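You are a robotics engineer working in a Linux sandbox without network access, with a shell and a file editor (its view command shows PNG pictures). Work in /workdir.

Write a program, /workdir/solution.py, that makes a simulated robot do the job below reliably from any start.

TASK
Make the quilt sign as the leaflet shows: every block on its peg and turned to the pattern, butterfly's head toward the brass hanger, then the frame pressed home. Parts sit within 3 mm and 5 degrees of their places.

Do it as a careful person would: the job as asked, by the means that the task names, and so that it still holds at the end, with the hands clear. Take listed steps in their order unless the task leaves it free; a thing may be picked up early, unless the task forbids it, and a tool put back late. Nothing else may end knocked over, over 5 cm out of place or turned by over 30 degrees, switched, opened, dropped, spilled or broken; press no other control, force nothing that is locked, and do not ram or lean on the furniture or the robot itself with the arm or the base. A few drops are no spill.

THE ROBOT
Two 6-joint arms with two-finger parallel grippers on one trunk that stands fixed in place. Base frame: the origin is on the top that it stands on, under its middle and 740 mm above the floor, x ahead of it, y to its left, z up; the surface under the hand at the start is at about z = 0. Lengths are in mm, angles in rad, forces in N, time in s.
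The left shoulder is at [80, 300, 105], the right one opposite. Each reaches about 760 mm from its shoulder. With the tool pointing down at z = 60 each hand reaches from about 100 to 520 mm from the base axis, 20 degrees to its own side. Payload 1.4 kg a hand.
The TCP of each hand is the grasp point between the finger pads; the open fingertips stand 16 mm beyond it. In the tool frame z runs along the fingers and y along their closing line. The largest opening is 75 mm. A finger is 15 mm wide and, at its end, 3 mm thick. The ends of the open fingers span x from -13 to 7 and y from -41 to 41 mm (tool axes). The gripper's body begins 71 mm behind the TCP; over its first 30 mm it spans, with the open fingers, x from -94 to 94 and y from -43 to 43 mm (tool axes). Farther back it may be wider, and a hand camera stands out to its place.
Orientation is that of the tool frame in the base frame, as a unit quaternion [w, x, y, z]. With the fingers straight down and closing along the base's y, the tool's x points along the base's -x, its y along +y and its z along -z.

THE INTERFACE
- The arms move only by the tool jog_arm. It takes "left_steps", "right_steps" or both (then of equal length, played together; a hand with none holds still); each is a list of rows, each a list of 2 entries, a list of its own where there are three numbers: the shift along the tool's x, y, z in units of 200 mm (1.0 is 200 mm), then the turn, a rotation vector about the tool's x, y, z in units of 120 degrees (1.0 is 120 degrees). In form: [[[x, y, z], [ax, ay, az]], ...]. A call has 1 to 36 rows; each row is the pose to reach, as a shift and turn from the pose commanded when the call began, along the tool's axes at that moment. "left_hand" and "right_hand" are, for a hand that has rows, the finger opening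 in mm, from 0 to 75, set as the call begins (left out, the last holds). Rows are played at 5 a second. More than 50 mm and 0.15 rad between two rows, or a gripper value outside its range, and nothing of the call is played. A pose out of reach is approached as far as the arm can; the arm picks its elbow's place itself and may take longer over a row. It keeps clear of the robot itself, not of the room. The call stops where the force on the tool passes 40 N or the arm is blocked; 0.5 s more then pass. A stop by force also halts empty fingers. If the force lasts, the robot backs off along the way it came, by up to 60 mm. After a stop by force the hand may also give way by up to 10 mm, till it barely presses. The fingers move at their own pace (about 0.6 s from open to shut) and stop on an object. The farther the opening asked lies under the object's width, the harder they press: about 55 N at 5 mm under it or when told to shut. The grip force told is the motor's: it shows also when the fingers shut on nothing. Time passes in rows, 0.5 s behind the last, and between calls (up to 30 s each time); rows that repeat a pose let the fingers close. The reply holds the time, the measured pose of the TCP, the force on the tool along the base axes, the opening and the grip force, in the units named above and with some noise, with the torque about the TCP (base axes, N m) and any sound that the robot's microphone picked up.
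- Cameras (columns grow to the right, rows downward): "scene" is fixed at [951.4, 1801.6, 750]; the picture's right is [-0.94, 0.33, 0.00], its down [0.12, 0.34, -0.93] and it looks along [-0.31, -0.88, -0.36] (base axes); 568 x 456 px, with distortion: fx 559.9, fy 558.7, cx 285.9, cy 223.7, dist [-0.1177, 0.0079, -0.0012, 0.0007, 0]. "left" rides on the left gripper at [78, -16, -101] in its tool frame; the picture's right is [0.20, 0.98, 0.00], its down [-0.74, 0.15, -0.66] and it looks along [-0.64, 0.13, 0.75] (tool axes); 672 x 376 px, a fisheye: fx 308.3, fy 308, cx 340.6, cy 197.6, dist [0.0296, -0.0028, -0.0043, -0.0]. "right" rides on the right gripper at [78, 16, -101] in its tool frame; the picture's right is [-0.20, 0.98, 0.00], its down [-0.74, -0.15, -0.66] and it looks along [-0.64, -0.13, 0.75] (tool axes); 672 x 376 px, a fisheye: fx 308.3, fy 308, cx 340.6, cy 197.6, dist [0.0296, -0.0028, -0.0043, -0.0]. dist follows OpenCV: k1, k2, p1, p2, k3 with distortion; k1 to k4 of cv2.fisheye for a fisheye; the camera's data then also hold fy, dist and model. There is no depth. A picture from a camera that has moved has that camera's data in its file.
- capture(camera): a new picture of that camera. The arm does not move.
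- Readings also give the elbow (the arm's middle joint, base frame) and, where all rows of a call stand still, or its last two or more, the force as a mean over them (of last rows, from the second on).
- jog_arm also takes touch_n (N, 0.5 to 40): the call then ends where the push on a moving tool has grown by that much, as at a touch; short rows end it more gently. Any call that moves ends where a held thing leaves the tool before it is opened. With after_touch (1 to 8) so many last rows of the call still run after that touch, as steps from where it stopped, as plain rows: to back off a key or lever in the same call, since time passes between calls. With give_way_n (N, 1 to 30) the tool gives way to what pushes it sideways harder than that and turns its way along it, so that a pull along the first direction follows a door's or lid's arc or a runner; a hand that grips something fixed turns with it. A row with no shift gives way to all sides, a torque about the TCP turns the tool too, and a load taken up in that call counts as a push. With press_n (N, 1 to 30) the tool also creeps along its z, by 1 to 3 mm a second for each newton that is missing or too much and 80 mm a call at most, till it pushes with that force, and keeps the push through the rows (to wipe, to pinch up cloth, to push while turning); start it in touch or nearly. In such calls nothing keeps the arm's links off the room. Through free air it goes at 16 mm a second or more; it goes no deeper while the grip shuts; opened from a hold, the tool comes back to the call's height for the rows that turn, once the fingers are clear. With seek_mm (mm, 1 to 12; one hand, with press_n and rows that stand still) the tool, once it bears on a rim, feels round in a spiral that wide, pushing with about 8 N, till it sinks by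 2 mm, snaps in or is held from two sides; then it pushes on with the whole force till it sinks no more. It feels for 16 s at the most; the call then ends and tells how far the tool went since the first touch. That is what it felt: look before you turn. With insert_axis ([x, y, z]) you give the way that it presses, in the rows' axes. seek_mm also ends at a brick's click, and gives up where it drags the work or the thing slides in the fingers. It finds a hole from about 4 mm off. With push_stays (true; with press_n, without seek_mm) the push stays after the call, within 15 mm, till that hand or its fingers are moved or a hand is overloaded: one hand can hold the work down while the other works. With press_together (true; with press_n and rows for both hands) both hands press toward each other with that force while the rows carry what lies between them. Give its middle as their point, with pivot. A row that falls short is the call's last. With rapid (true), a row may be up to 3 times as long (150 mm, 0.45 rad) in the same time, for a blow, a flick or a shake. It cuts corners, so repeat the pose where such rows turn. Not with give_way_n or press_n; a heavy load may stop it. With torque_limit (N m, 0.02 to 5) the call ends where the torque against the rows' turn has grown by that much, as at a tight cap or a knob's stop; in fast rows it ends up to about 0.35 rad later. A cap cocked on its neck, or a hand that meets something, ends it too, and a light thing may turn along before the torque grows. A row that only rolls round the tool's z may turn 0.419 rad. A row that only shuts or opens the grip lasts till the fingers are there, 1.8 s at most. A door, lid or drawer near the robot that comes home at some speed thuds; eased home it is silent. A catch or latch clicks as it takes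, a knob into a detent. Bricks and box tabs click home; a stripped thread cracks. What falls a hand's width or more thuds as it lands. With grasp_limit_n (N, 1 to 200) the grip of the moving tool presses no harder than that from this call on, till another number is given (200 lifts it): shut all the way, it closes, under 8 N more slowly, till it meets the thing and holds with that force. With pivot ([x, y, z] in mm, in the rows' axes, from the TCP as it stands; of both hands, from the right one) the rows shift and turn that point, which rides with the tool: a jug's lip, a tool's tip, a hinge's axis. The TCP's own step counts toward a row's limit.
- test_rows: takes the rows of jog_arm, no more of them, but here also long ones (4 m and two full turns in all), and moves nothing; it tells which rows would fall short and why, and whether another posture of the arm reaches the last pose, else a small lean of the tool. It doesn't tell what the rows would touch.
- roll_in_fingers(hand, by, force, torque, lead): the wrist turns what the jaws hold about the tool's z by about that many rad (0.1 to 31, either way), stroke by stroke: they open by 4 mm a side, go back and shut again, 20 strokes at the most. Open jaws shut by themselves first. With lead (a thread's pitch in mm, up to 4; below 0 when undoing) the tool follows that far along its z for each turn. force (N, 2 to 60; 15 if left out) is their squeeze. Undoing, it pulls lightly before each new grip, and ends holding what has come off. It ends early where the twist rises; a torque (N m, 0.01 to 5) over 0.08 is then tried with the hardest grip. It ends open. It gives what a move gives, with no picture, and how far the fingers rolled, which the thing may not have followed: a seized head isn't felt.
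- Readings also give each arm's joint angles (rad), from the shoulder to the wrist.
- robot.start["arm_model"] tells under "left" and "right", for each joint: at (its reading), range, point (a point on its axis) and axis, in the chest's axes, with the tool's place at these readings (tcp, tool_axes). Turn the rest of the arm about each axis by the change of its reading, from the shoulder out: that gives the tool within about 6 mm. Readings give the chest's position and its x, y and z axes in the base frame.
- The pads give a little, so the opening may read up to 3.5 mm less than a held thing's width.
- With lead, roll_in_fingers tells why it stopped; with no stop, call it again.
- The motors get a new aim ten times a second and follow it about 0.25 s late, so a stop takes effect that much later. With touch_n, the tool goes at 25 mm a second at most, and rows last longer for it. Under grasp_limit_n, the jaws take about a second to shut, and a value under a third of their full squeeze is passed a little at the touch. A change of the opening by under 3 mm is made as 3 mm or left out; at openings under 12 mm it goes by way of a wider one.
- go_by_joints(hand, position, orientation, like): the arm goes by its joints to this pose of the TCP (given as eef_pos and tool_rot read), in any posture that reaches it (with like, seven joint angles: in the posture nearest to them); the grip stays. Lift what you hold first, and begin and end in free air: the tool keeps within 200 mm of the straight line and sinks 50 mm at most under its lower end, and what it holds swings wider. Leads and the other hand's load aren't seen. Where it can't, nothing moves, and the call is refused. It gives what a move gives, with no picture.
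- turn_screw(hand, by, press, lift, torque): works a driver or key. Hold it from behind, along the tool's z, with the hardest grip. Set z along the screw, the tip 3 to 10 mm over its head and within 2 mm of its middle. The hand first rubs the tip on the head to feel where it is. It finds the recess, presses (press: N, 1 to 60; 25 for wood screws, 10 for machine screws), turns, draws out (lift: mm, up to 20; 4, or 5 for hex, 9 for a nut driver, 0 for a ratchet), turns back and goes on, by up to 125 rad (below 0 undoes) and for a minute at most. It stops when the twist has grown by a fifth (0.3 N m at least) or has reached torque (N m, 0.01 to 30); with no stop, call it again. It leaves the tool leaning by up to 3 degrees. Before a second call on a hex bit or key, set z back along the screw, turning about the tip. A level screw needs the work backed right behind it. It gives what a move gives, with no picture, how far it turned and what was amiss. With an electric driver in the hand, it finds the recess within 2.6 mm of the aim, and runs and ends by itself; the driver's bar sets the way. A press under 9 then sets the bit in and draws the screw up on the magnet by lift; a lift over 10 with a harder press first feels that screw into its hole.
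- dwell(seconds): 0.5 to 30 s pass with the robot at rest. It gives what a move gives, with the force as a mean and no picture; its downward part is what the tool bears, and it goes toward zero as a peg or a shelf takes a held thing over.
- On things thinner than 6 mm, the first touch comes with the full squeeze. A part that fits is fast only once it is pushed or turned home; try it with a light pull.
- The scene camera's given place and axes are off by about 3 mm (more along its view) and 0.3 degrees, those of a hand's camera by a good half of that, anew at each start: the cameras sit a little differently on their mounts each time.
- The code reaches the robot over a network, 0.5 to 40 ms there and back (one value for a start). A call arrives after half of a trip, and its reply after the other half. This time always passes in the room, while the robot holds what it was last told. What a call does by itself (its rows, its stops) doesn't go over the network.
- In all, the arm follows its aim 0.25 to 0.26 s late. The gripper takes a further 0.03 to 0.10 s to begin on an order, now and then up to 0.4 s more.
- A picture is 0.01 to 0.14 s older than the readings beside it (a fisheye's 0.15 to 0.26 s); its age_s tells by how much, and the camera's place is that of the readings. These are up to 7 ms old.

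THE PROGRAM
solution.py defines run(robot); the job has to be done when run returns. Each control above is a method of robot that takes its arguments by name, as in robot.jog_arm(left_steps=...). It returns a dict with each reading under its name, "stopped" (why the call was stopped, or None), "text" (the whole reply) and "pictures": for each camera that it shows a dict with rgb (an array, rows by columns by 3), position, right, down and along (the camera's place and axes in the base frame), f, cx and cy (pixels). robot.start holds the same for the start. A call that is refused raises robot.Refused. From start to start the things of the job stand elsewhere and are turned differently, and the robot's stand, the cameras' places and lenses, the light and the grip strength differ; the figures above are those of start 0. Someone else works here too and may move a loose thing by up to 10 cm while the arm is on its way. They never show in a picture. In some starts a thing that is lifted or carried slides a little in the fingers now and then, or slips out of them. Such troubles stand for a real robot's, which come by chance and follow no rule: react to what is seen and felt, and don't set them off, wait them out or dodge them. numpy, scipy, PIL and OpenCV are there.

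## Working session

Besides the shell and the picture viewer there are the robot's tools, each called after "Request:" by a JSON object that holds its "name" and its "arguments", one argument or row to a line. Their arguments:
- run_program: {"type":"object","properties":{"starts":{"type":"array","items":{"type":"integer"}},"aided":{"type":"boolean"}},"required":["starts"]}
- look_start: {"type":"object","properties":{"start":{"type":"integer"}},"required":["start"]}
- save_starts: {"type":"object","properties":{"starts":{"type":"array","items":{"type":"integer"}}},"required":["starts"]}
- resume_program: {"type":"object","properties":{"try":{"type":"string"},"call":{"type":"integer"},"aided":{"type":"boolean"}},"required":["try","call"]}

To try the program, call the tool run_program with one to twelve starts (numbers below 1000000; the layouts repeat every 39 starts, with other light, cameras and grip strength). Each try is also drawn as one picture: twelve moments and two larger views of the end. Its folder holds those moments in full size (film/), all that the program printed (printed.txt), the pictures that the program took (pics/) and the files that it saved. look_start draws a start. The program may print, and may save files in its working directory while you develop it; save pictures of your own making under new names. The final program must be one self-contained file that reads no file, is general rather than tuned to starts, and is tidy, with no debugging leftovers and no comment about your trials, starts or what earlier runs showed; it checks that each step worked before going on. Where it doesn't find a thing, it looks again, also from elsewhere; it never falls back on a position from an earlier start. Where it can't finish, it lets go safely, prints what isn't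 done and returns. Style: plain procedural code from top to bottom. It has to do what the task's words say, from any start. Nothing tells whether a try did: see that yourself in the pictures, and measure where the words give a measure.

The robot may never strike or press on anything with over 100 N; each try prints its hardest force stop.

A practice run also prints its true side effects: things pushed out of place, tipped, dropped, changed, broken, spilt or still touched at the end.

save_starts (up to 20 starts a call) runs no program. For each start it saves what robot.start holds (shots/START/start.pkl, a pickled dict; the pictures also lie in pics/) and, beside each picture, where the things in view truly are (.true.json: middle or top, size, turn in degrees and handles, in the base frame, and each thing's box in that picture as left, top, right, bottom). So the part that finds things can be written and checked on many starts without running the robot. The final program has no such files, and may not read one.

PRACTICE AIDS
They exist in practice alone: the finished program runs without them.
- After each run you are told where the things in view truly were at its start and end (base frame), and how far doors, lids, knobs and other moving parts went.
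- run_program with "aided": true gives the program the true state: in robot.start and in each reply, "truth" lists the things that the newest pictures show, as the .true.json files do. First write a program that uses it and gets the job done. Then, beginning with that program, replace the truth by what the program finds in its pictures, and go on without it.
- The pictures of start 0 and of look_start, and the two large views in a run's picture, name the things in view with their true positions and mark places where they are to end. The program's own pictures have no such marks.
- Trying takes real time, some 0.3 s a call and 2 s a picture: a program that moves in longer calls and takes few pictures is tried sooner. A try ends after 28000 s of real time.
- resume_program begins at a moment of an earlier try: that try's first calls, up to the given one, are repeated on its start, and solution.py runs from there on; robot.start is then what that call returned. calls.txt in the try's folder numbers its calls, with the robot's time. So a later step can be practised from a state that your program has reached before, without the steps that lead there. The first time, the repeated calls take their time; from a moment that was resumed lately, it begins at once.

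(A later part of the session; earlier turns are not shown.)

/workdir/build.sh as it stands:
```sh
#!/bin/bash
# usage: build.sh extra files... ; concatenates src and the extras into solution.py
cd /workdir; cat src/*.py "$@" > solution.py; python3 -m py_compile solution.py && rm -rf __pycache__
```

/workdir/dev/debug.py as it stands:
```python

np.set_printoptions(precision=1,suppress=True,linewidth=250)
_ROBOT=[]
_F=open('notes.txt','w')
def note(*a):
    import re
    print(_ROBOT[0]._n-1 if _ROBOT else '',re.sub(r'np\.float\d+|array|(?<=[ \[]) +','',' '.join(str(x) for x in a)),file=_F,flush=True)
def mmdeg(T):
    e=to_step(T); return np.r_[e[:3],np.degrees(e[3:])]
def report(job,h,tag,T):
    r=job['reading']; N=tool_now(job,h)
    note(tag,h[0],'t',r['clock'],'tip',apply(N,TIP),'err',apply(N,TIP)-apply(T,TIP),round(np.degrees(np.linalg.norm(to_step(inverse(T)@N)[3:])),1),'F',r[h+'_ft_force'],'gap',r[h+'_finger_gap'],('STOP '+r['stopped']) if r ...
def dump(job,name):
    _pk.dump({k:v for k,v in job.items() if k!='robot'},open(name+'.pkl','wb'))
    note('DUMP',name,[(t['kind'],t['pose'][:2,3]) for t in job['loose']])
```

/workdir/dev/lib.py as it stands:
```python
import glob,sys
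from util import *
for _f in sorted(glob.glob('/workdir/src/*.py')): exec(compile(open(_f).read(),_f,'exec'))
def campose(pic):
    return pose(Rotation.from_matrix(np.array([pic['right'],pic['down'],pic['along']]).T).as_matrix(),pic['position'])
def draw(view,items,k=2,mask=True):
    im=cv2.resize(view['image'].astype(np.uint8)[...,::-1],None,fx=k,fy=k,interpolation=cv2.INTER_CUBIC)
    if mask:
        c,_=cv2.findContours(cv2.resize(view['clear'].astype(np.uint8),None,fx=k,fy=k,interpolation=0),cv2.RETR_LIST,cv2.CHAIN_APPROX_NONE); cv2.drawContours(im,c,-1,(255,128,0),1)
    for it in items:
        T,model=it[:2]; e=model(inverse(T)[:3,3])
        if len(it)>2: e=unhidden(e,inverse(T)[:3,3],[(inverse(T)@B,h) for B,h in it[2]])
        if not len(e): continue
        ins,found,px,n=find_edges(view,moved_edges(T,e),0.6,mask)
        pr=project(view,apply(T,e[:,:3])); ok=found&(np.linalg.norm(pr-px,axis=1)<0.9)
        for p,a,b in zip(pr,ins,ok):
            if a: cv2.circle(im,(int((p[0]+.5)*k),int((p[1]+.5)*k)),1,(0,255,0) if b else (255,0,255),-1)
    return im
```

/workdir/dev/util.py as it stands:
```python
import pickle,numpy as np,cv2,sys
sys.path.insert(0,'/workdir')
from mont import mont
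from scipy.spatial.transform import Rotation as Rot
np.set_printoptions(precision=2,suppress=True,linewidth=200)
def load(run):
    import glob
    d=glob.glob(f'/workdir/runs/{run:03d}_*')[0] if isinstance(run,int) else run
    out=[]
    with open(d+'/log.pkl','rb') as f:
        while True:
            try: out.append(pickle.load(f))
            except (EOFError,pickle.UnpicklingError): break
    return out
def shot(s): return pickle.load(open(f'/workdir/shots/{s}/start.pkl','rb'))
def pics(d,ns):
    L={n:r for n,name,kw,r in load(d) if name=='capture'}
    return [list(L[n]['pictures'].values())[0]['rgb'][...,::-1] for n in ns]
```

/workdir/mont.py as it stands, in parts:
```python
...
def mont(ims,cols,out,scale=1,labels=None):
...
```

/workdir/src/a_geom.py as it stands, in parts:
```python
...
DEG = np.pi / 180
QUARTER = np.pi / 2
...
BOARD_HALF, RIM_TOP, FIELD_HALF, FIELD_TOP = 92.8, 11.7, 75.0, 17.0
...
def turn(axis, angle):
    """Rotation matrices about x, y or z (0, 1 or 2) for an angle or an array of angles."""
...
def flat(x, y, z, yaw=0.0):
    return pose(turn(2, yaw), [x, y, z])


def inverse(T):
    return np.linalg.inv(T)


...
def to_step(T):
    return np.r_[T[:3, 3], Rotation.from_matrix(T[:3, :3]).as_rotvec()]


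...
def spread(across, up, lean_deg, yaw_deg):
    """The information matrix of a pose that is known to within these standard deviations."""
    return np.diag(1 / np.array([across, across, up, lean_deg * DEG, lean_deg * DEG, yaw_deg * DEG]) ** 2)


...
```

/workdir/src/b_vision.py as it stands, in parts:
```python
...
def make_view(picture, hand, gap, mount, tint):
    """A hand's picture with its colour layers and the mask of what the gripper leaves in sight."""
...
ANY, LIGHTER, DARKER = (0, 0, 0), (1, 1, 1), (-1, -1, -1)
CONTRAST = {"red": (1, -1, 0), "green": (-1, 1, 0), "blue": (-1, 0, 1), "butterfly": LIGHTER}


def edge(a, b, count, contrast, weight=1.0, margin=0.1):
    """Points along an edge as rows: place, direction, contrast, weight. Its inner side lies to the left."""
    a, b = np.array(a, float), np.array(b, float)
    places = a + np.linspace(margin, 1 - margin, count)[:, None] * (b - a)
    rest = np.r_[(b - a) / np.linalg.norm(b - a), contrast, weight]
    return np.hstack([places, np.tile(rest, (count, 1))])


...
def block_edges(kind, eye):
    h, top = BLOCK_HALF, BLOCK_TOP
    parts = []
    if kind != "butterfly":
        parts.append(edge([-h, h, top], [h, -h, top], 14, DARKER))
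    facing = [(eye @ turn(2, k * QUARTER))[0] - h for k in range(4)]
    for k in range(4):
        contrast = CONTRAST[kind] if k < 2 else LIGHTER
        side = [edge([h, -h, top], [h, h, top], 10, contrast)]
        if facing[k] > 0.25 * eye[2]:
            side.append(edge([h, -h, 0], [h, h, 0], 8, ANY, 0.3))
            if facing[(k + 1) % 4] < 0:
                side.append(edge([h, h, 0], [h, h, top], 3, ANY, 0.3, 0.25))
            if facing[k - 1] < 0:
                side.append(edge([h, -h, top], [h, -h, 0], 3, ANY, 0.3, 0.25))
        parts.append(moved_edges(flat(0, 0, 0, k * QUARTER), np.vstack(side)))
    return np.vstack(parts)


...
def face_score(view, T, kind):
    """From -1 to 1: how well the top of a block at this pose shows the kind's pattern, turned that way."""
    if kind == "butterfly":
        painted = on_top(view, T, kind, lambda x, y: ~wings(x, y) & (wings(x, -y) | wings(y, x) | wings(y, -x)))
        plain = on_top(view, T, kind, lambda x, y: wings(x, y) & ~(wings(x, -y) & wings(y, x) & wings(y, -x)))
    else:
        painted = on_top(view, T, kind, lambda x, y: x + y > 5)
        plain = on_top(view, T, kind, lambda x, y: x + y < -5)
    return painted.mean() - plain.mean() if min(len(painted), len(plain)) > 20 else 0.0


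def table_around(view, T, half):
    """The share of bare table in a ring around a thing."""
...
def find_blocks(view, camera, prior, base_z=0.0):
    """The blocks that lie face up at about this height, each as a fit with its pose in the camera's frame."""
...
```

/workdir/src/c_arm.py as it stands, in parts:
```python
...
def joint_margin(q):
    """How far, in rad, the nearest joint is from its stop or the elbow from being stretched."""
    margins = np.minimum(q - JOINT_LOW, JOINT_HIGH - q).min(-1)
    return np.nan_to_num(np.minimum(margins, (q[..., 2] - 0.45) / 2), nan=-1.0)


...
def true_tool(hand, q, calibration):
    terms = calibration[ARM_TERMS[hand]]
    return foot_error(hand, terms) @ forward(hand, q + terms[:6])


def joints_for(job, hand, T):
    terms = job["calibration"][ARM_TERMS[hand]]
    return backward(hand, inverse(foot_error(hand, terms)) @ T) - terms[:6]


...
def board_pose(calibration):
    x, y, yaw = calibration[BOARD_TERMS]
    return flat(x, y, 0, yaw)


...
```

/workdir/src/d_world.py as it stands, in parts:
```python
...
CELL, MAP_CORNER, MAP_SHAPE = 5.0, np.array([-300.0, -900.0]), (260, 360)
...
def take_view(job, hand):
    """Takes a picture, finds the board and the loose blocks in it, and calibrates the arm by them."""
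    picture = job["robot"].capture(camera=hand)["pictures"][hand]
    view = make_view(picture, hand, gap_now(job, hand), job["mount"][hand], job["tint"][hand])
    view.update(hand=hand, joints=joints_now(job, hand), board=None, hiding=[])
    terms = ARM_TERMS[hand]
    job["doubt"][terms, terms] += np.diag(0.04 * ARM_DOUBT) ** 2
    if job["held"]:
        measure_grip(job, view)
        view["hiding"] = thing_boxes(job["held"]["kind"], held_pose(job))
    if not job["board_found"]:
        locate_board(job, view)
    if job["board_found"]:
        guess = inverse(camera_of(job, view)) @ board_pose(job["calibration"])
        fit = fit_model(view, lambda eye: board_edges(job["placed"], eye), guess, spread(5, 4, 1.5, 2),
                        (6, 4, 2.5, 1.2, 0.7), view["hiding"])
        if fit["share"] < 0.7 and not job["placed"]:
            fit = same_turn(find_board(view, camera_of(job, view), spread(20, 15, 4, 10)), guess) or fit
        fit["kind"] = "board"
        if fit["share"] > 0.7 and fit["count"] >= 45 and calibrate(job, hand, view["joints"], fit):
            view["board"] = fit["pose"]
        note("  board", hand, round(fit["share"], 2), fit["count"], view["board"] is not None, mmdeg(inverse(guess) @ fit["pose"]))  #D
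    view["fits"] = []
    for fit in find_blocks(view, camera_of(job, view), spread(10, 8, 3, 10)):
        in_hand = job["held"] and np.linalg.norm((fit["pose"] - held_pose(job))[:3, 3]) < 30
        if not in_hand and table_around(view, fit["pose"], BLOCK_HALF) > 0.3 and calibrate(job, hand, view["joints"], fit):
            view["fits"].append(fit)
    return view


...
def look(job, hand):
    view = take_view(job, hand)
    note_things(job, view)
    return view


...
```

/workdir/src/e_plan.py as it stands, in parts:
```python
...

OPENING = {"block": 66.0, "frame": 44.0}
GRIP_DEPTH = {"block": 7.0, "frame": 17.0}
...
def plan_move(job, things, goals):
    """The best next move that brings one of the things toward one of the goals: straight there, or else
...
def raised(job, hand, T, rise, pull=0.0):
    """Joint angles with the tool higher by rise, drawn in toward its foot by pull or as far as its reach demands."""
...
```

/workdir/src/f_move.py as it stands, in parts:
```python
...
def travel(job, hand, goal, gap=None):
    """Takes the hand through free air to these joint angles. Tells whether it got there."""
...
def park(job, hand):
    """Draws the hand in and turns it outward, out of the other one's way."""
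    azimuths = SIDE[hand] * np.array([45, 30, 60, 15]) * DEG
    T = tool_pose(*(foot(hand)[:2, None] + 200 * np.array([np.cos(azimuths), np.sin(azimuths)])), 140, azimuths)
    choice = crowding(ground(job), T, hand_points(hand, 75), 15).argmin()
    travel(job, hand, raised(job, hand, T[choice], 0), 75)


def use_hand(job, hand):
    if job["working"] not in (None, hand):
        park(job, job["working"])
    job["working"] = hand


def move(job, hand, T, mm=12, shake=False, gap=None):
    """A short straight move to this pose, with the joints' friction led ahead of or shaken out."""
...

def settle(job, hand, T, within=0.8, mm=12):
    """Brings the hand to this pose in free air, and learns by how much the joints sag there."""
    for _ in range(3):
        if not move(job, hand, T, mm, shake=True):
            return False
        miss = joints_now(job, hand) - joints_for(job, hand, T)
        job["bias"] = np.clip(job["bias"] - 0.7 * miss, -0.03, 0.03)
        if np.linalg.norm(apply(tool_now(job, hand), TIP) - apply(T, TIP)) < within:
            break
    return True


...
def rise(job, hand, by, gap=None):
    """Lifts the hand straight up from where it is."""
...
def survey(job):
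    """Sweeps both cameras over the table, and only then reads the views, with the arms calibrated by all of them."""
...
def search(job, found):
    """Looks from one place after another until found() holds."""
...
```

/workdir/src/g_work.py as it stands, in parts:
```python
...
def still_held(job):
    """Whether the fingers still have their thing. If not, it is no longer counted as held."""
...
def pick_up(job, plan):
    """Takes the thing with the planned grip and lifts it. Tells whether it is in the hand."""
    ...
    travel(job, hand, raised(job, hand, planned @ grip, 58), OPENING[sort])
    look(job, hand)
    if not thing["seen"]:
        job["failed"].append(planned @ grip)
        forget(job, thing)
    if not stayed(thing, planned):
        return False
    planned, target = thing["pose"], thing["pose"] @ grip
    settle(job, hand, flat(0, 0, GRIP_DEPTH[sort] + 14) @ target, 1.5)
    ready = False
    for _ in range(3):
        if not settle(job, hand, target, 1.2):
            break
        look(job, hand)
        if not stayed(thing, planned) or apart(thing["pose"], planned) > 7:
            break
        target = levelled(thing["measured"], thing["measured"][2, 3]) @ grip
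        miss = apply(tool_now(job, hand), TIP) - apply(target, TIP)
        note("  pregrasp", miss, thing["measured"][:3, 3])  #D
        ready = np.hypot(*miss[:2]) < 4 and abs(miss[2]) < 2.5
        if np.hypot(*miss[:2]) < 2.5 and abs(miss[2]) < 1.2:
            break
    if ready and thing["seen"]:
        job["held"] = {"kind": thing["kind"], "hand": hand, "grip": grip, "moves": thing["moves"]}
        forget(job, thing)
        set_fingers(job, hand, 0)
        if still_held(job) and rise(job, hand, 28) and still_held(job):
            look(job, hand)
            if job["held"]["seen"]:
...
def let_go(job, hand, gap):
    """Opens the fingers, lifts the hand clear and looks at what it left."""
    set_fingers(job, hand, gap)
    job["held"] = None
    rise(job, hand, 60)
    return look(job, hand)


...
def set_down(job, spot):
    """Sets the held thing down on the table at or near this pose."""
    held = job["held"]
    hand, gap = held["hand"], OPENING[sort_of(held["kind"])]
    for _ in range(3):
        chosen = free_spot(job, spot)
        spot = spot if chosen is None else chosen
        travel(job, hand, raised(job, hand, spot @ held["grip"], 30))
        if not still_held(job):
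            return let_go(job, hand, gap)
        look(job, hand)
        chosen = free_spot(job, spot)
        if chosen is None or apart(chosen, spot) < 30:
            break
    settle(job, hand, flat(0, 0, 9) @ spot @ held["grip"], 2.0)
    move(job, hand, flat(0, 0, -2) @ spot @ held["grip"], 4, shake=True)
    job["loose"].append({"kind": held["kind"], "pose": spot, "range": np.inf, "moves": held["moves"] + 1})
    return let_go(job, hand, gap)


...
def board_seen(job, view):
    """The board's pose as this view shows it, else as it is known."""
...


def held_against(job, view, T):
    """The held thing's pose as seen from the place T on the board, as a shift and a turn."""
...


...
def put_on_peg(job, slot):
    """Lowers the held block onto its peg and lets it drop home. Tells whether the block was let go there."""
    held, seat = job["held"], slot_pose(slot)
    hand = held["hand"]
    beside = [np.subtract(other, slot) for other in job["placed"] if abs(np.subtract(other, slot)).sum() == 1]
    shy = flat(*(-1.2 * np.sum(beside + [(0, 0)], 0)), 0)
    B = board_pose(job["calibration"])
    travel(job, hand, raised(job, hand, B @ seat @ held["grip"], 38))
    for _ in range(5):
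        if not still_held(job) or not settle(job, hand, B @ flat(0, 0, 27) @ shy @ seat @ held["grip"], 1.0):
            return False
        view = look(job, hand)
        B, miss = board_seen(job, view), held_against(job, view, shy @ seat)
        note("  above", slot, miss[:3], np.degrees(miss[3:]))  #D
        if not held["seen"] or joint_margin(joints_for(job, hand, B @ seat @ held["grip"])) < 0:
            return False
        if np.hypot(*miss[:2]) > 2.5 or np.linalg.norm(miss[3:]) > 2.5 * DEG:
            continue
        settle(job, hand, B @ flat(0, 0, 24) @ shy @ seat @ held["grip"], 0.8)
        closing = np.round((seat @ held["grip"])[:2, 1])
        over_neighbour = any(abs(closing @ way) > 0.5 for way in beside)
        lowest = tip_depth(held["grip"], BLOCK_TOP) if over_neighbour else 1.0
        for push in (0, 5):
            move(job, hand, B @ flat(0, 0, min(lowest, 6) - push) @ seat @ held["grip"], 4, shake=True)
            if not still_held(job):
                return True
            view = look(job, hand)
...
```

View /workdir/v/a.png

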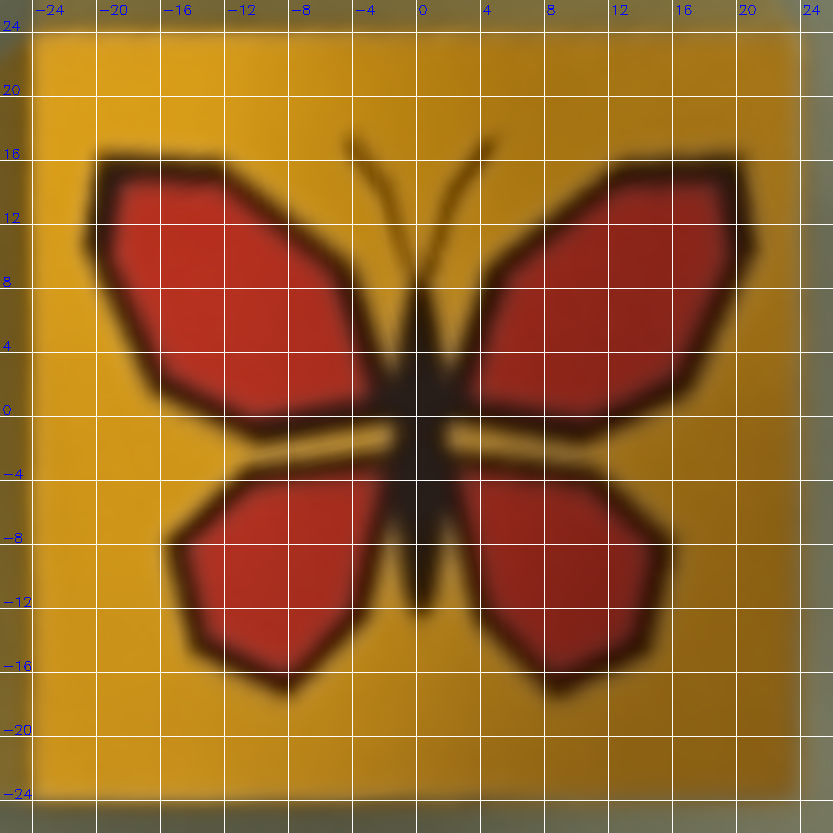

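```bash
cd /workdir && python3 - <<'E'
import re
p='src/b_vision.py'; s=open(p).read()
s=s.replace('''CONTRAST = {"red": (1, -1, 0), "green": (-1, 1, 0), "blue": (-1, 0, 1), "butterfly": LIGHTER}
''','''CONTRAST = {"red": (1, -1, 0), "green": (-1, 1, 0), "blue": (-1, 0, 1), "butterfly": (1, 0, -1)}
WING_OUTLINE = np.array([[3.4, -12.8], [8.4, -17.8], [14.5, -14.8], [16.2, -8.0], [10.8, -2.4],
                         [16.8, 1.4], [21.2, 10.6], [20.2, 16.5], [12.5, 16.3], [4.2, 9.6]])
''')
s=s.replace('''    parts = []
    if kind != "butterfly":
        parts.append(edge([-h, h, top], [h, -h, top], 14, DARKER))
    facing = [(eye @ turn(2, k * QUARTER))[0] - h for k in range(4)]
    for k in range(4):
        contrast = CONTRAST[kind] if k < 2 else LIGHTER
''','''    if kind == "butterfly":
        wing = np.c_[WING_OUTLINE, np.full(len(WING_OUTLINE), top)]
        parts = [edge(a, b, 2, DARKER, 0.5, 0.3) for line in (wing, wing[::-1] * [-1, 1, 1]) for a, b in zip(line, line[1:])]
    else:
        parts = [edge([-h, h, top], [h, -h, top], 14, DARKER)]
    facing = [(eye @ turn(2, k * QUARTER))[0] - h for k in range(4)]
    for k in range(4):
        painted = facing[k] < 0.1 * eye[2] if kind == "butterfly" else k < 2
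        contrast = CONTRAST[kind] if painted else LIGHTER
''')
open(p,'w').write(s)
p='src/d_world.py'; s=open(p).read()
s=s.replace('''    picture = job["robot"].capture(camera=hand)["pictures"][hand]
''','''    picture = job["robot"].capture(camera=hand)["pictures"][hand]
    snap(job)  #D
''')
open(p,'w').write(s)
E
cat >> dev/debug.py <<'E'
def snap(job):
    d={k:v for k,v in job.items() if k not in ('robot','heights','reading')}
    d['reading']={k:v for k,v in job['reading'].items() if k not in ('pictures','truth')}
    _ROBOT[0].note('job',d)
E
cat >> dev/lib.py <<'E'
note=report=snap=dump=lambda *a:None
def mmdeg(T):
    e=to_step(T); return np.r_[e[:3],np.degrees(e[3:])]
class Fake:
    def __init__(s,r): s.r=r
    def capture(s,camera): return s.r
def jobs(d):
    """call number -> job as it stood when that picture was taken"""
    L=load(d); R={n:r for n,name,kw,r in L if name=='capture'}; out={}
    for n,name,kw,r in L:
        if name=='note:job':
            r['robot']=Fake(R[n]); r['hand']=list(R[n]['pictures'])[0]; r['truth']=R[n].get('truth'); r['heights']=np.zeros(MAP_SHAPE,int); out[n]=r
    return out
E
cd dev && cat > t_fly.py <<'E'
from lib import *
d='/workdir/runs/008_start0'
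L=load(d); job=pickle.load(open(d+'/survey.pkl','rb'))
R={n:r for n,name,kw,r in L}
ims=[]
for n in (22,26,44,48,66,70,88,93,95,112,117,120,126,129,137,140,151,161):
    pic=R[n]['pictures']['left']; r=R[n-1]
    v=make_view(pic,'left',r['left_finger_gap'],job['mount']['left'],job['tint']['left'])
    cam=true_tool('left',np.delete(r['left_joint angles'],2),job['calibration'])@job['mount']['left']
    fs=find_blocks(v,cam,spread(10,8,3,10),20 if n==140 else 0)
    for f in fs:
        if f['range']<230: print(n,f['kind'],round(f['range']),round(f['share'],2),f['count'],round(f['face'],2),mmdeg(cam@f['pose']))
    if n>=112: ims.append(draw(v,[(f['pose'],lambda e,k=f['kind']:block_edges(k,e)) for f in fs],3)[150:750,700:1400])
mont(ims[:6],3,'/workdir/v/a.png',0.8)
E
python3 t_fly.py
```

```text
22 blue 207 0.96 60 1.0 [431.69 190.29   1.07  -1.31  -0.45  26.15]
26 blue 157 0.95 59 1.0 [432.09 191.58   1.32  -0.38  -0.52  26.41]
44 red 211 0.96 61 1.0 [398.45 349.7    0.45  -0.77   1.28 106.34]
48 red 157 0.96 62 1.0 [397.45 349.35   0.61   0.36   0.64 106.2 ]
66 green 211 0.97 66 1.0 [174.5  -38.18   1.51   0.3    1.18 -99.63]
70 green 158 0.88 61 1.0 [177.09 -37.72   1.35   1.55   0.56 -98.74]
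88 red 215 0.95 58 1.0 [475.7  305.68   3.83  -0.65   0.16 -59.06]
93 red 154 0.86 53 1.0 [476.28 304.94   2.71   0.3    0.25 -58.95]
95 red 156 0.86 54 1.0 [476.54 305.18   3.14   0.26   0.19 -58.96]
112 butterfly 219 0.99 89 0.65 [456.01 460.7    3.    -0.22  -0.64  55.67]
117 butterfly 156 0.97 86 0.67 [455.94 460.49   3.52  -0.09  -0.43  55.45]
120 butterfly 210 0.99 89 0.65 [454.62 460.88   3.3   -0.14  -0.51  55.61]
126 butterfly 155 0.96 85 0.68 [457.08 460.07   3.24  -0.16  -0.96  55.16]
129 butterfly 197 0.99 89 0.64 [457.24 460.19   3.86  -0.08  -0.8   55.41]
137 butterfly 153 0.98 88 0.68 [456.5  459.21   3.11  -0.23  -0.51  55.37]
140 butterfly 153 0.91 62 0.69 [456.22 459.2   26.95  -0.34  -0.19  55.48]
151 butterfly 157 0.98 87 0.67 [454.8  458.34   2.91  -0.06  -0.49  54.42]
161 butterfly 153 0.97 87 0.65 [455.97 457.23   2.78  -0.53  -0.77  54.36]
```

View /workdir/v/a.png

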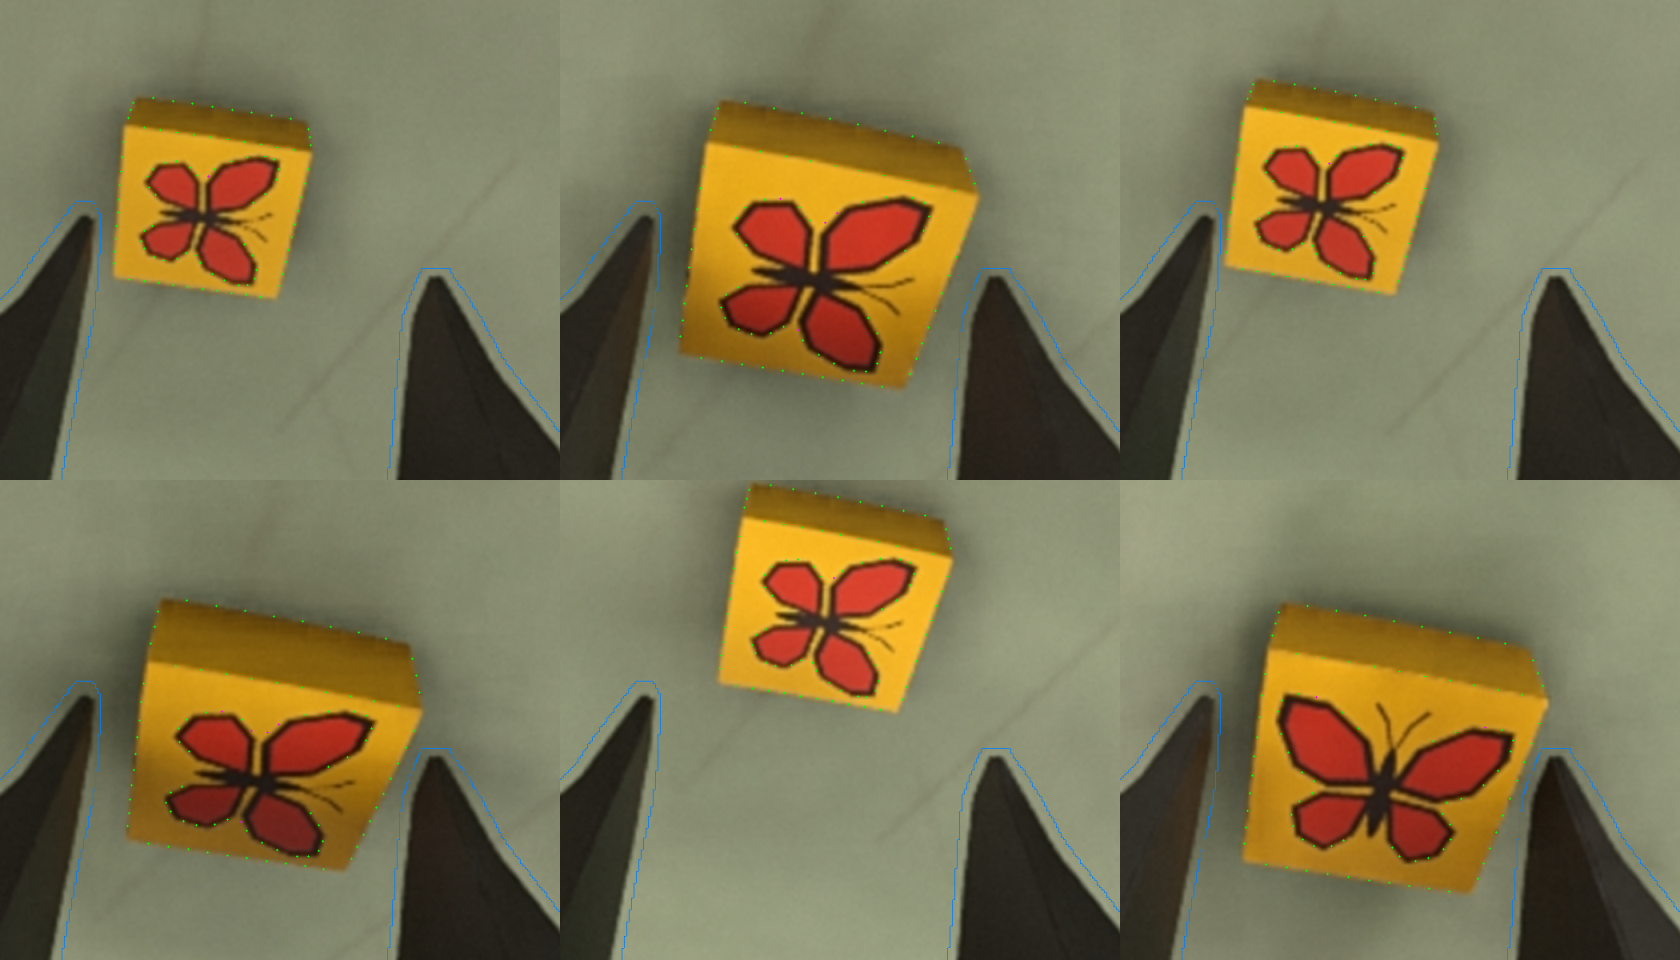

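```bash
cd /workdir && python3 - <<'E'
p='src/e_plan.py'; s=open(p).read()
s=s.replace('OPENING = {"block": 66.0,','OPENING = {"block": 72.0,')
open(p,'w').write(s)
p='src/f_move.py'; s=open(p).read()
s=s.replace('''def settle(job, hand, T, within=0.8, mm=12):
    """Brings the hand to this pose in free air, and learns by how much the joints sag there."""
    for _ in range(3):
        if not move(job, hand, T, mm, shake=True):''','''def settle(job, hand, T, within=2.0):
    """Brings the hand to this pose in free air, and learns by how much the joints sag there."""
    for _ in range(3):
        if not move(job, hand, T, shake=True):''')
s=s.replace("job[\"bias\"] - 0.7 * miss","job[\"bias\"] - 0.5 * miss")
open(p,'w').write(s)
p='src/g_work.py'; s=open(p).read()
s=s.replace("@ target, 1.5)","@ target, 3.0)").replace("settle(job, hand, target, 1.2)","settle(job, hand, target)")
s=s.replace('@ held["grip"], 1.0):','@ held["grip"]):').replace('@ held["grip"], 0.8)','@ held["grip"], 1.5)').replace('@ held["grip"], 2.0)','@ held["grip"], 3.0)')
s=s.replace("abs(miss[2]) < 1.2","abs(miss[2]) < 1.5")
open(p,'w').write(s)
E
cat > src/h_frame.py <<'E'

# ---------------------------------------------------------------- the frame

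def put_over_blocks(job, seat):
    """Lowers the held frame round the blocks until it rests on the board. Tells whether it is there."""
    held = job["held"]
    hand = held["hand"]
    B = board_pose(job["calibration"])
    travel(job, hand, raised(job, hand, B @ seat @ held["grip"], 50))
    for _ in range(5):
        if not still_held(job) or not settle(job, hand, B @ flat(0, 0, 36) @ seat @ held["grip"]):
            return False
        view = look(job, hand)
        B, miss = board_seen(job, view), held_against(job, view, seat)
        note("  above frame", miss[:3], np.degrees(miss[3:]))  #D
        if not held["seen"] or joint_margin(joints_for(job, hand, B @ seat @ held["grip"])) < 0:
            return False
        if np.hypot(*miss[:2]) > 2.0 or np.linalg.norm(miss[3:]) > 1.5 * DEG:
            continue
        for z in (18, 7):
            move(job, hand, B @ flat(0, 0, z) @ seat @ held["grip"], 4, shake=True)
            if not still_held(job):
                return True
            view = look(job, hand)
            miss = held_against(job, view, seat)
            note("  lowered frame", z, miss[:3], np.degrees(miss[3:]))  #D
        if miss[2] < 12 and np.hypot(*miss[:2]) < 4:
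            return True
    return False


def place_frame(job):
    """Fetches the frame and lays it round the blocks. Tells whether it lies there."""
    frames = lambda: [t for t in job["loose"] if t["kind"] == "frame"]
    for _ in range(3):
        if not search(job, frames):
            return False
        B = board_pose(job["calibration"])
        plan = plan_move(job, frames(), np.array([B @ flat(0, 0, RIM_TOP, k * QUARTER) for k in range(4)]))
        if plan is None:
            return False
        note("PLAN frame", plan["hand"], plan["direct"], round(plan["cost"], 1), plan["thing"]["pose"][:2, 3], plan["goal"][:2, 3], np.degrees(np.arccos(-plan["grip"][2, 2])))  #D
        hand = plan["hand"]
        if not pick_up(job, plan):
            continue
        if not plan["direct"]:
            set_down(job, plan["goal"])
            continue
        on_board = put_over_blocks(job, inverse(B) @ plan["goal"])
        if not on_board and still_held(job):
            rise(job, hand, 45)
            set_down(job, plan["thing"]["pose"])
            continue
        job["frame_on"] = True
        let_go(job, hand, 34)
        return True
    return False
E
python3 - <<'E'
p='/workdir/src/z_run.py'; s=open(p).read()
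s=s.replace('''    park(job, job["working"])
''','''    print(place_frame(job))
    dump(job, "frame")  #D
''')
open(p,'w').write(s)
E
./build.sh dev/logwrap.py dev/debug.py
```

```text
(no output)
```

Request:
{"name": "run_program", "arguments": {
  "starts": [0],
  "aided": true
}}

```text
start 0: the program ran to its end; ended at 664 s after 306 calls; force stops 0; side effects: none; picture: runs/009_start0/film.png
truly, at the start (base frame, mm): blue quilt block middle [269.0, 356.0, 10.0], turned -164.0 degrees; red quilt block middle [396.0, 350.0, 10.0], turned 106.0 degrees; green quilt block middle [601.0, 285.0, 10.0], turned -148.0 degrees; red quilt block middle [85.0, 94.0, 10.0], turned -2.0 degrees; butterfly block middle [455.0, 459.0, 10.0], turned 55.0 degrees; red quilt block middle [364.0, -226.0, 10.0], turned 65.0 degrees; green quilt block middle [174.0, -35.0, 10.0], turned -100.0 degrees; red quilt block middle [475.0, 305.0, 10.0], turned -60.0 degrees; blue quilt block middle [430.0, 192.0, 10.0], turned 26.0 degrees; quilt sign frame middle [472.0, -86.0, 17.0], turned -142.0 degrees; red enamel paint can middle [304.0, -346.0, 37.0], turned -136.0 degrees; quilt sign board middle [298.0, 127.0, 14.0], turned -135.0 degrees; blue enamel paint can middle [223.0, -400.0, 37.0], turned -148.0 degrees; green enamel paint can middle [173.0, -484.0, 37.0], turned -119.0 degrees; daisy spinner leaflet middle [743.0, -319.0, 133.0], turned 45.0 degrees; quilt sign leaflet middle [792.0, 160.0, 133.0], turned -140.0 degrees
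truly, at the end (base frame, mm): blue quilt block middle [217.0, 138.0, 27.0], turned 135.0 degrees; red quilt block middle [321.0, 103.0, 27.0], turned 45.0 degrees; green quilt block middle [287.0, 208.0, 27.0], turned 46.0 degrees; red quilt block middle [252.0, 104.0, 27.0], turned -44.0 degrees; butterfly block middle [287.0, 138.0, 27.0], turned -135.0 degrees; red quilt block middle [252.0, 173.0, 27.0], turned -136.0 degrees; green quilt block middle [286.0, 69.0, 27.0], turned -135.0 degrees; red quilt block middle [321.0, 173.0, 27.0], turned 134.0 degrees; blue quilt block middle [355.0, 138.0, 27.0], turned -45.0 degrees; quilt sign frame middle [470.0, -87.0, 17.0], turned -142.0 degrees; daisy spinner leaflet middle [743.0, -319.0, 133.0], turned 45.0 degrees; red enamel paint can middle [304.0, -346.0, 37.0], turned -136.0 degrees; quilt sign board middle [297.0, 127.0, 14.0], turned -135.0 degrees; blue enamel paint can middle [223.0, -400.0, 37.0], turned -148.0 degrees; quilt sign leaflet middle [792.0, 160.0, 133.0], turned -140.0 degrees
False
```

```bash
cd /workdir && grep -nE "PLAN|LOST|STOP|check|lowered" runs/009_start0/notes.txt | cut -c1-200; awk '/DUMP blocks/{f=1} f' runs/009_start0/notes.txt | cut -c1-200
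```

```text
27:19 PLAN (-1, 1) blue left True 0.5 [433.9 191.7] [356. 136.5] 0.0
54:37  lowered (-1, 1) 1.0 [0.5 0. 0.1] [0. -0.1 -0.3]
58:40  check (-1, 1) [((0.97), 63, (1.0), ([0.3, -0.4, -1.3, -0.4, -0.1, 0.5])), ((0.97), 63, (1.0), ([0.3, -0.4, -1.1, -0.5, -0.1, 0.5]))]
59:40 PLAN (0, 1) red left True 0.9 [397.1 352.2] [321.4 102. ] 0.0
84:57  lowered (0, 1) 7.045997142289825 [-0.1 -0.2 7.6] [-0.9 -1.1 0.3]
88:60  check (0, 1) [((0.96), 61, (1.0), ([0.2, 0.7, 1.4, 2.5, -0.3, 1.4])), ((0.96), 60, (1.0), ([0.2, 0.8, 1.6, 2.5, -0.4, 1.4]))]
89:60 PLAN (1, 1) green left True 0.7 [174.8 -39.7] [286.9 67.2] 0.0
111:74  lowered (1, 1) 6.428971861086141 [-1.3 -2.1 19.2] [1. 1.6 0.6]
115:76  lowered (1, 1) 6.428971861086141 [-1.2 -2.1 19.3] [0.5 0.4 -0.2]
125:82  lowered (1, 1) 6.320842387235019 [-0.3 -0.1 7.4] [0.4 0.7 0.2]
129:85  check (1, 1) [((0.9), 57, (1.0), ([-0.1, 0.7, -1.4, 0.2, -0.1, -0.1])), ((0.92), 60, (1.0), ([-0.1, 0.6, -1.4, 0.2, -0.1, -0.1]))]
130:85 PLAN (-1, 0) red left True 1.7 [477.4 306.4] [320.9 171.6] 0.0
152:99  lowered (-1, 0) 6.632832052974934 [-0.2 -0.1 6.8] [0.3 -0.2 0.3]
156:102  check (-1, 0) [((0.83), 54, (1.0), ([0. , 0.2, -0.5, -0. , 1.3, -0. ])), ((0.84), 55, (1.0), ([0.1, 0.1, -0.4, -0.1, 1.3, -0.1]))]
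157:102 PLAN (0, 0) butterfly left True 3.3 [456.6 460.5] [286.4 136.6] 0.0
184:121  lowered (0, 0) 6.636623723604559 [-0.6 0.5 7.5] [0.1 -0.1 0. ]
188:124  check (0, 0) [((0.96), 75, (0.62), ([0. , 0.1, -1.1, -0.5, 0.1, -0.1])), ((0.96), 75, (0.62), ([0. , 0.1, -1. , -0.5, 0.1, -0.1]))]
189:124 PLAN (1, 0) red left True 3.8 [85.4 92.9] [252. 101.6] 0.0
214:140  lowered (1, 0) 5.750048718979412 [0. 0.7 6.5] [0.4 -0.2 -0.1]
218:143  check (1, 0) [((0.88), 57, (1.0), ([0.4, 0.3, 0.8, 0.6, -1.4, 1. ])), ((0.85), 55, (1.0), ([0.2, 0.4, 1.1, 0.8, -1.4, 1.1]))]
219:143 PLAN (-1, -1) green left False 7.1 [606. 287.3] [450. 250.] 29.999999999999993
248:165 PLAN (-1, -1) green left True 0.9 [453.1 247.7] [285.8 205.9] 0.0
264:177 PLAN (-1, -1) green left True 1.0 [448. 249.2] [285.9 206. ] 0.0
287:192  lowered (-1, -1) 6.257774474788008 [0.8 2.9 10.4] [0.5 -0.5 0.1]
291:194  lowered (-1, -1) 6.257774474788008 [1.1 2.8 10.5] [-0.2 -0.8 0. ]
300:199  lowered (-1, -1) 6.362834587070844 [0.3 -0.3 7.4] [1. 0. -0.7]
304:202  check (-1, -1) [((0.84), 56, (1.0), ([-0.4, -0.3, -1.8, -0.3, -1.1, 1.5])), ((0.84), 56, (1.0), ([-0.3, -0.2, -1.6, -0.4, -1.1, 1.5]))]
305:202 PLAN (0, -1) red right False 5.8 [361.3 -224.1] [225. -75.] 0.0
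331:220 PLAN (0, -1) red left True 0.9 [223.5 -78.6] [251.1 171.6] 0.0
357:237  lowered (0, -1) 5.625081437198895 [0.2 0.3 6.9] [0.1 -0.4 -0.4]
361:240  check (0, -1) [((0.98), 53, (1.0), ([0.3, 0.4, 2.1, 3. , -0. , 1. ])), ((0.96), 52, (1.0), ([0.3, 0.4, 2.2, 3. , 0. , 1. ]))]
368:246  check (0, -1) [((0.96), 52, (1.0), ([0.4, 0.4, 2.4, 3.1, -0.1, 1.1])), ((0.93), 50, (1.0), ([0.4, 0.3, 2.7, 3.1, 0. , 1.1]))]
375:252  check (0, -1) [((0.94), 51, (1.0), ([0.4, 0.4, 2.2, 3.1, 0. , 1.2])), ((0.94), 51, (1.0), ([0.3, 0.3, 2.5, 3.2, 0.2, 1.3]))]
376:252 PLAN (1, -1) blue left True 0.8 [269.7 357.2] [216.4 136.7] 0.0
398:266  lowered (1, -1) 4.526979499146443 [-0.8 -0.2 6.1] [1.7 -0.2 -0.4]
402:269  check (1, -1) [((0.97), 62, (1.0), ([-0.5, 0.1, -2.2, -0.2, -1.3, -0.2])), ((0.97), 62, (1.0), ([-0.4, 0.1, -2.1, -0.2, -1.3, -0.2]))]
404:269 PLAN frame right True 1.7 [471.3 -85.3] [285.7 137. ] 0.0
416:278 PLAN frame right True 1.8 [471.7 -84.5] [285.2 137.1] 0.0
441:297 PLAN frame right True 2.0 [469.1 -87.4] [285.2 137.1] 10.000000000000012
269 DUMP blocks [('frame', ([471.3, -85.3]))]
269 PLAN frame right True 1.7 [471.3 -85.3] [285.7 137. ] 0.0
269  way cost 2.2
270 travel l t 587.0 tip [203.6 440.4 138.8] err [2.2 -1.1 -1.2] 0.4 F [-0.1, -0.7, -1.6] gap 75.0 
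270  way cost 3.6
271 travel r t 592.2 tip [405.3 -136. 80.7] err [-0.3 -0.8 4.7] 0.9 F [0.2, 0.3, 0.8] gap 44.0 
272  board right 0.94 50 True [2.3 1.3 0.6 0.2 -1. 0.2]
273 move r t 596.4 tip [406.5 -136.1 47. ] err [-0.6 -1.2 -2. ] 0.3 F [0.2, 0.6, -0.1] gap 44.0 
274 move r t 600.3 tip [405.8 -134.7 16.5] err [-1.3 0.2 -1.5] 0.5 F [-1.5, -1.1, -1.0] gap 44.0 
275  board right 0.0 0 False [0. 0. 0. -0. 0. 0.]
276 fingers r t 601.8 tip [406.3 -134.4 16.5] err [0. 0. 0.] 0.0 F [0.5, -0.7, -0.9] gap 44.0 
277 rise r t 603.9 tip [406.1 -134.4 68.3] err [-0.3 -0. -8.2] 0.5 F [0.4, 0.4, -1.5] gap 44.0 
278  board right 0.92 21 False [-0.1 -1.2 -0.7 0.4 -0.1 -0.2]
278 PLAN frame right True 1.8 [471.7 -84.5] [285.2 137.1] 0.0
278  way cost 4.0
279 travel r t 610.0 tip [403.5 -133.9 76.3] err [-3. 1.4 0.3] 0.8 F [-3.5, -1.6, -1.7] gap 44.0 
280  board right 0.0 0 False [0. 0. 0. -0. 0. 0.]
281 move r t 614.1 tip [405.3 -136.1 49.2] err [-0.3 0.4 0.2] 0.1 F [-1.3, 0.0, -0.6] gap 44.0 
282 move r t 618.0 tip [404.6 -137.2 16.1] err [-1. -0.6 -1.9] 0.6 F [1.2, 1.3, -0.1] gap 44.0 
283 move r t 621.5 tip [405.9 -136.6 15.2] err [0.3 -0.1 -2.8] 0.1 F [1.3, 0.0, -0.1] gap 44.0 
284 move r t 625.0 tip [404.3 -136.3 16.6] err [-1.3 0.2 -1.4] 0.5 F [0.3, 0.4, -1.3] gap 44.0 
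285  board right 0.0 0 False [0. 0. 0. -0. 0. 0.]
285  pregrasp [-0.9 -2.2 -2.5] [470.6 -83.5 1.1]
286 move r t 628.9 tip [405.3 -134.1 20.8] err [0.1 0. 1.7] 0.4 F [0.3, 0.2, -0.7] gap 44.0 
287  board right 0.0 0 False [0. 0. 0. 0. 0. 0.]
287  pregrasp [-0.6 -0. 1.9] [471.2 -83.5 0.9]
288 move r t 632.6 tip [404.6 -135.6 17.2] err [-1.2 -1.5 -1.6] 0.4 F [-0.9, 0.2, -1.4] gap 44.0 
289 move r t 636.1 tip [406.7 -133.9 20.4] err [0.9 0.1 1.6] 0.3 F [-2.2, -0.5, -0.5] gap 44.0 
290  board right 0.0 0 False [0. 0. 0. 0. 0. 0.]
290  pregrasp [1.4 -0.1 1.4] [470.6 -83.2 1. ]
291 fingers r t 637.9 tip [406.5 -134.4 20.9] err [0. 0. 0.] 0.0 F [-1.9, -0.5, -0.1] gap 21.6 
292 rise r t 639.4 tip [398.7 -136.9 37.4] err [-7.8 -2.6 -11.4] 2.5 F [0.3, -0.3, -3.9] gap 21.6 
293  grip 0.69 56 None False [-0.3 1.4 -1.3 -0.2 1.6 0.1]
293  board right 0.0 0 False [0. 0. -0. 0. -0. -0.]
294 move r t 641.4 tip [403.6 -137.2 20.7] err [-1.8 -3.4 1.6] 0.8 F [-6.8, -2.6, -2.7] gap 21.6 
295 fingers r t 642.9 tip [404.8 -135.6 21.3] err [0. 0. 0.] 0.0 F [-0.5, -0.7, 0.5] gap 44.4 
296 rise r t 645.2 tip [407.5 -135.7 75.1] err [2.8 -0.1 -6.3] 0.4 F [1.3, 0.7, -0.7] gap 44.4 
297  board right 0.0 0 False [0. -0. -0. 0. 0. 0.]
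297 PLAN frame right True 2.0 [469.1 -87.4] [285.2 137.1] 10.000000000000012
297  way cost 2.0
298 travel r t 648.8 tip [521. -153. 80.1] err [1.4 -0.1 4.1] 1.0 F [-6.0, -1.0, -3.4] gap 44.4 
299  board right 1.0 2 False [-0. 0.1 -0.1 -0. -0. -0. ]
300 move r t 652.9 tip [519.7 -153.9 47.3] err [-1.3 -0.1 -1.7] 0.3 F [-0.1, 0.6, -0.4] gap 44.4 
301 move r t 656.8 tip [519.1 -154.2 16.6] err [-1.9 -0.4 -1.4] 0.5 F [1.9, 0.1, 0.5] gap 44.4 
302 move r t 660.3 tip [521. -154.8 16.5] err [0. -1. -1.5] 0.2 F [-0.9, 0.6, -0.5] gap 44.4 
303  board right 0.0 0 False [0. 0. 0. -0. -0. 0.]
304 fingers r t 661.8 tip [521. -154.8 16.5] err [0. 0. 0.] 0.0 F [0.1, 0.3, -0.1] gap 44.4 
305 rise r t 663.9 tip [522.7 -153.6 83.2] err [1.7 1.1 6.7] 1.6 F [-5.6, -1.4, -1.6] gap 44.4 
306  board right 1.0 2 False [-0. -0.2 0.2 0.1 0. 0. ]
306 DUMP frame [('frame', ([470.5, -87.1]))]
```

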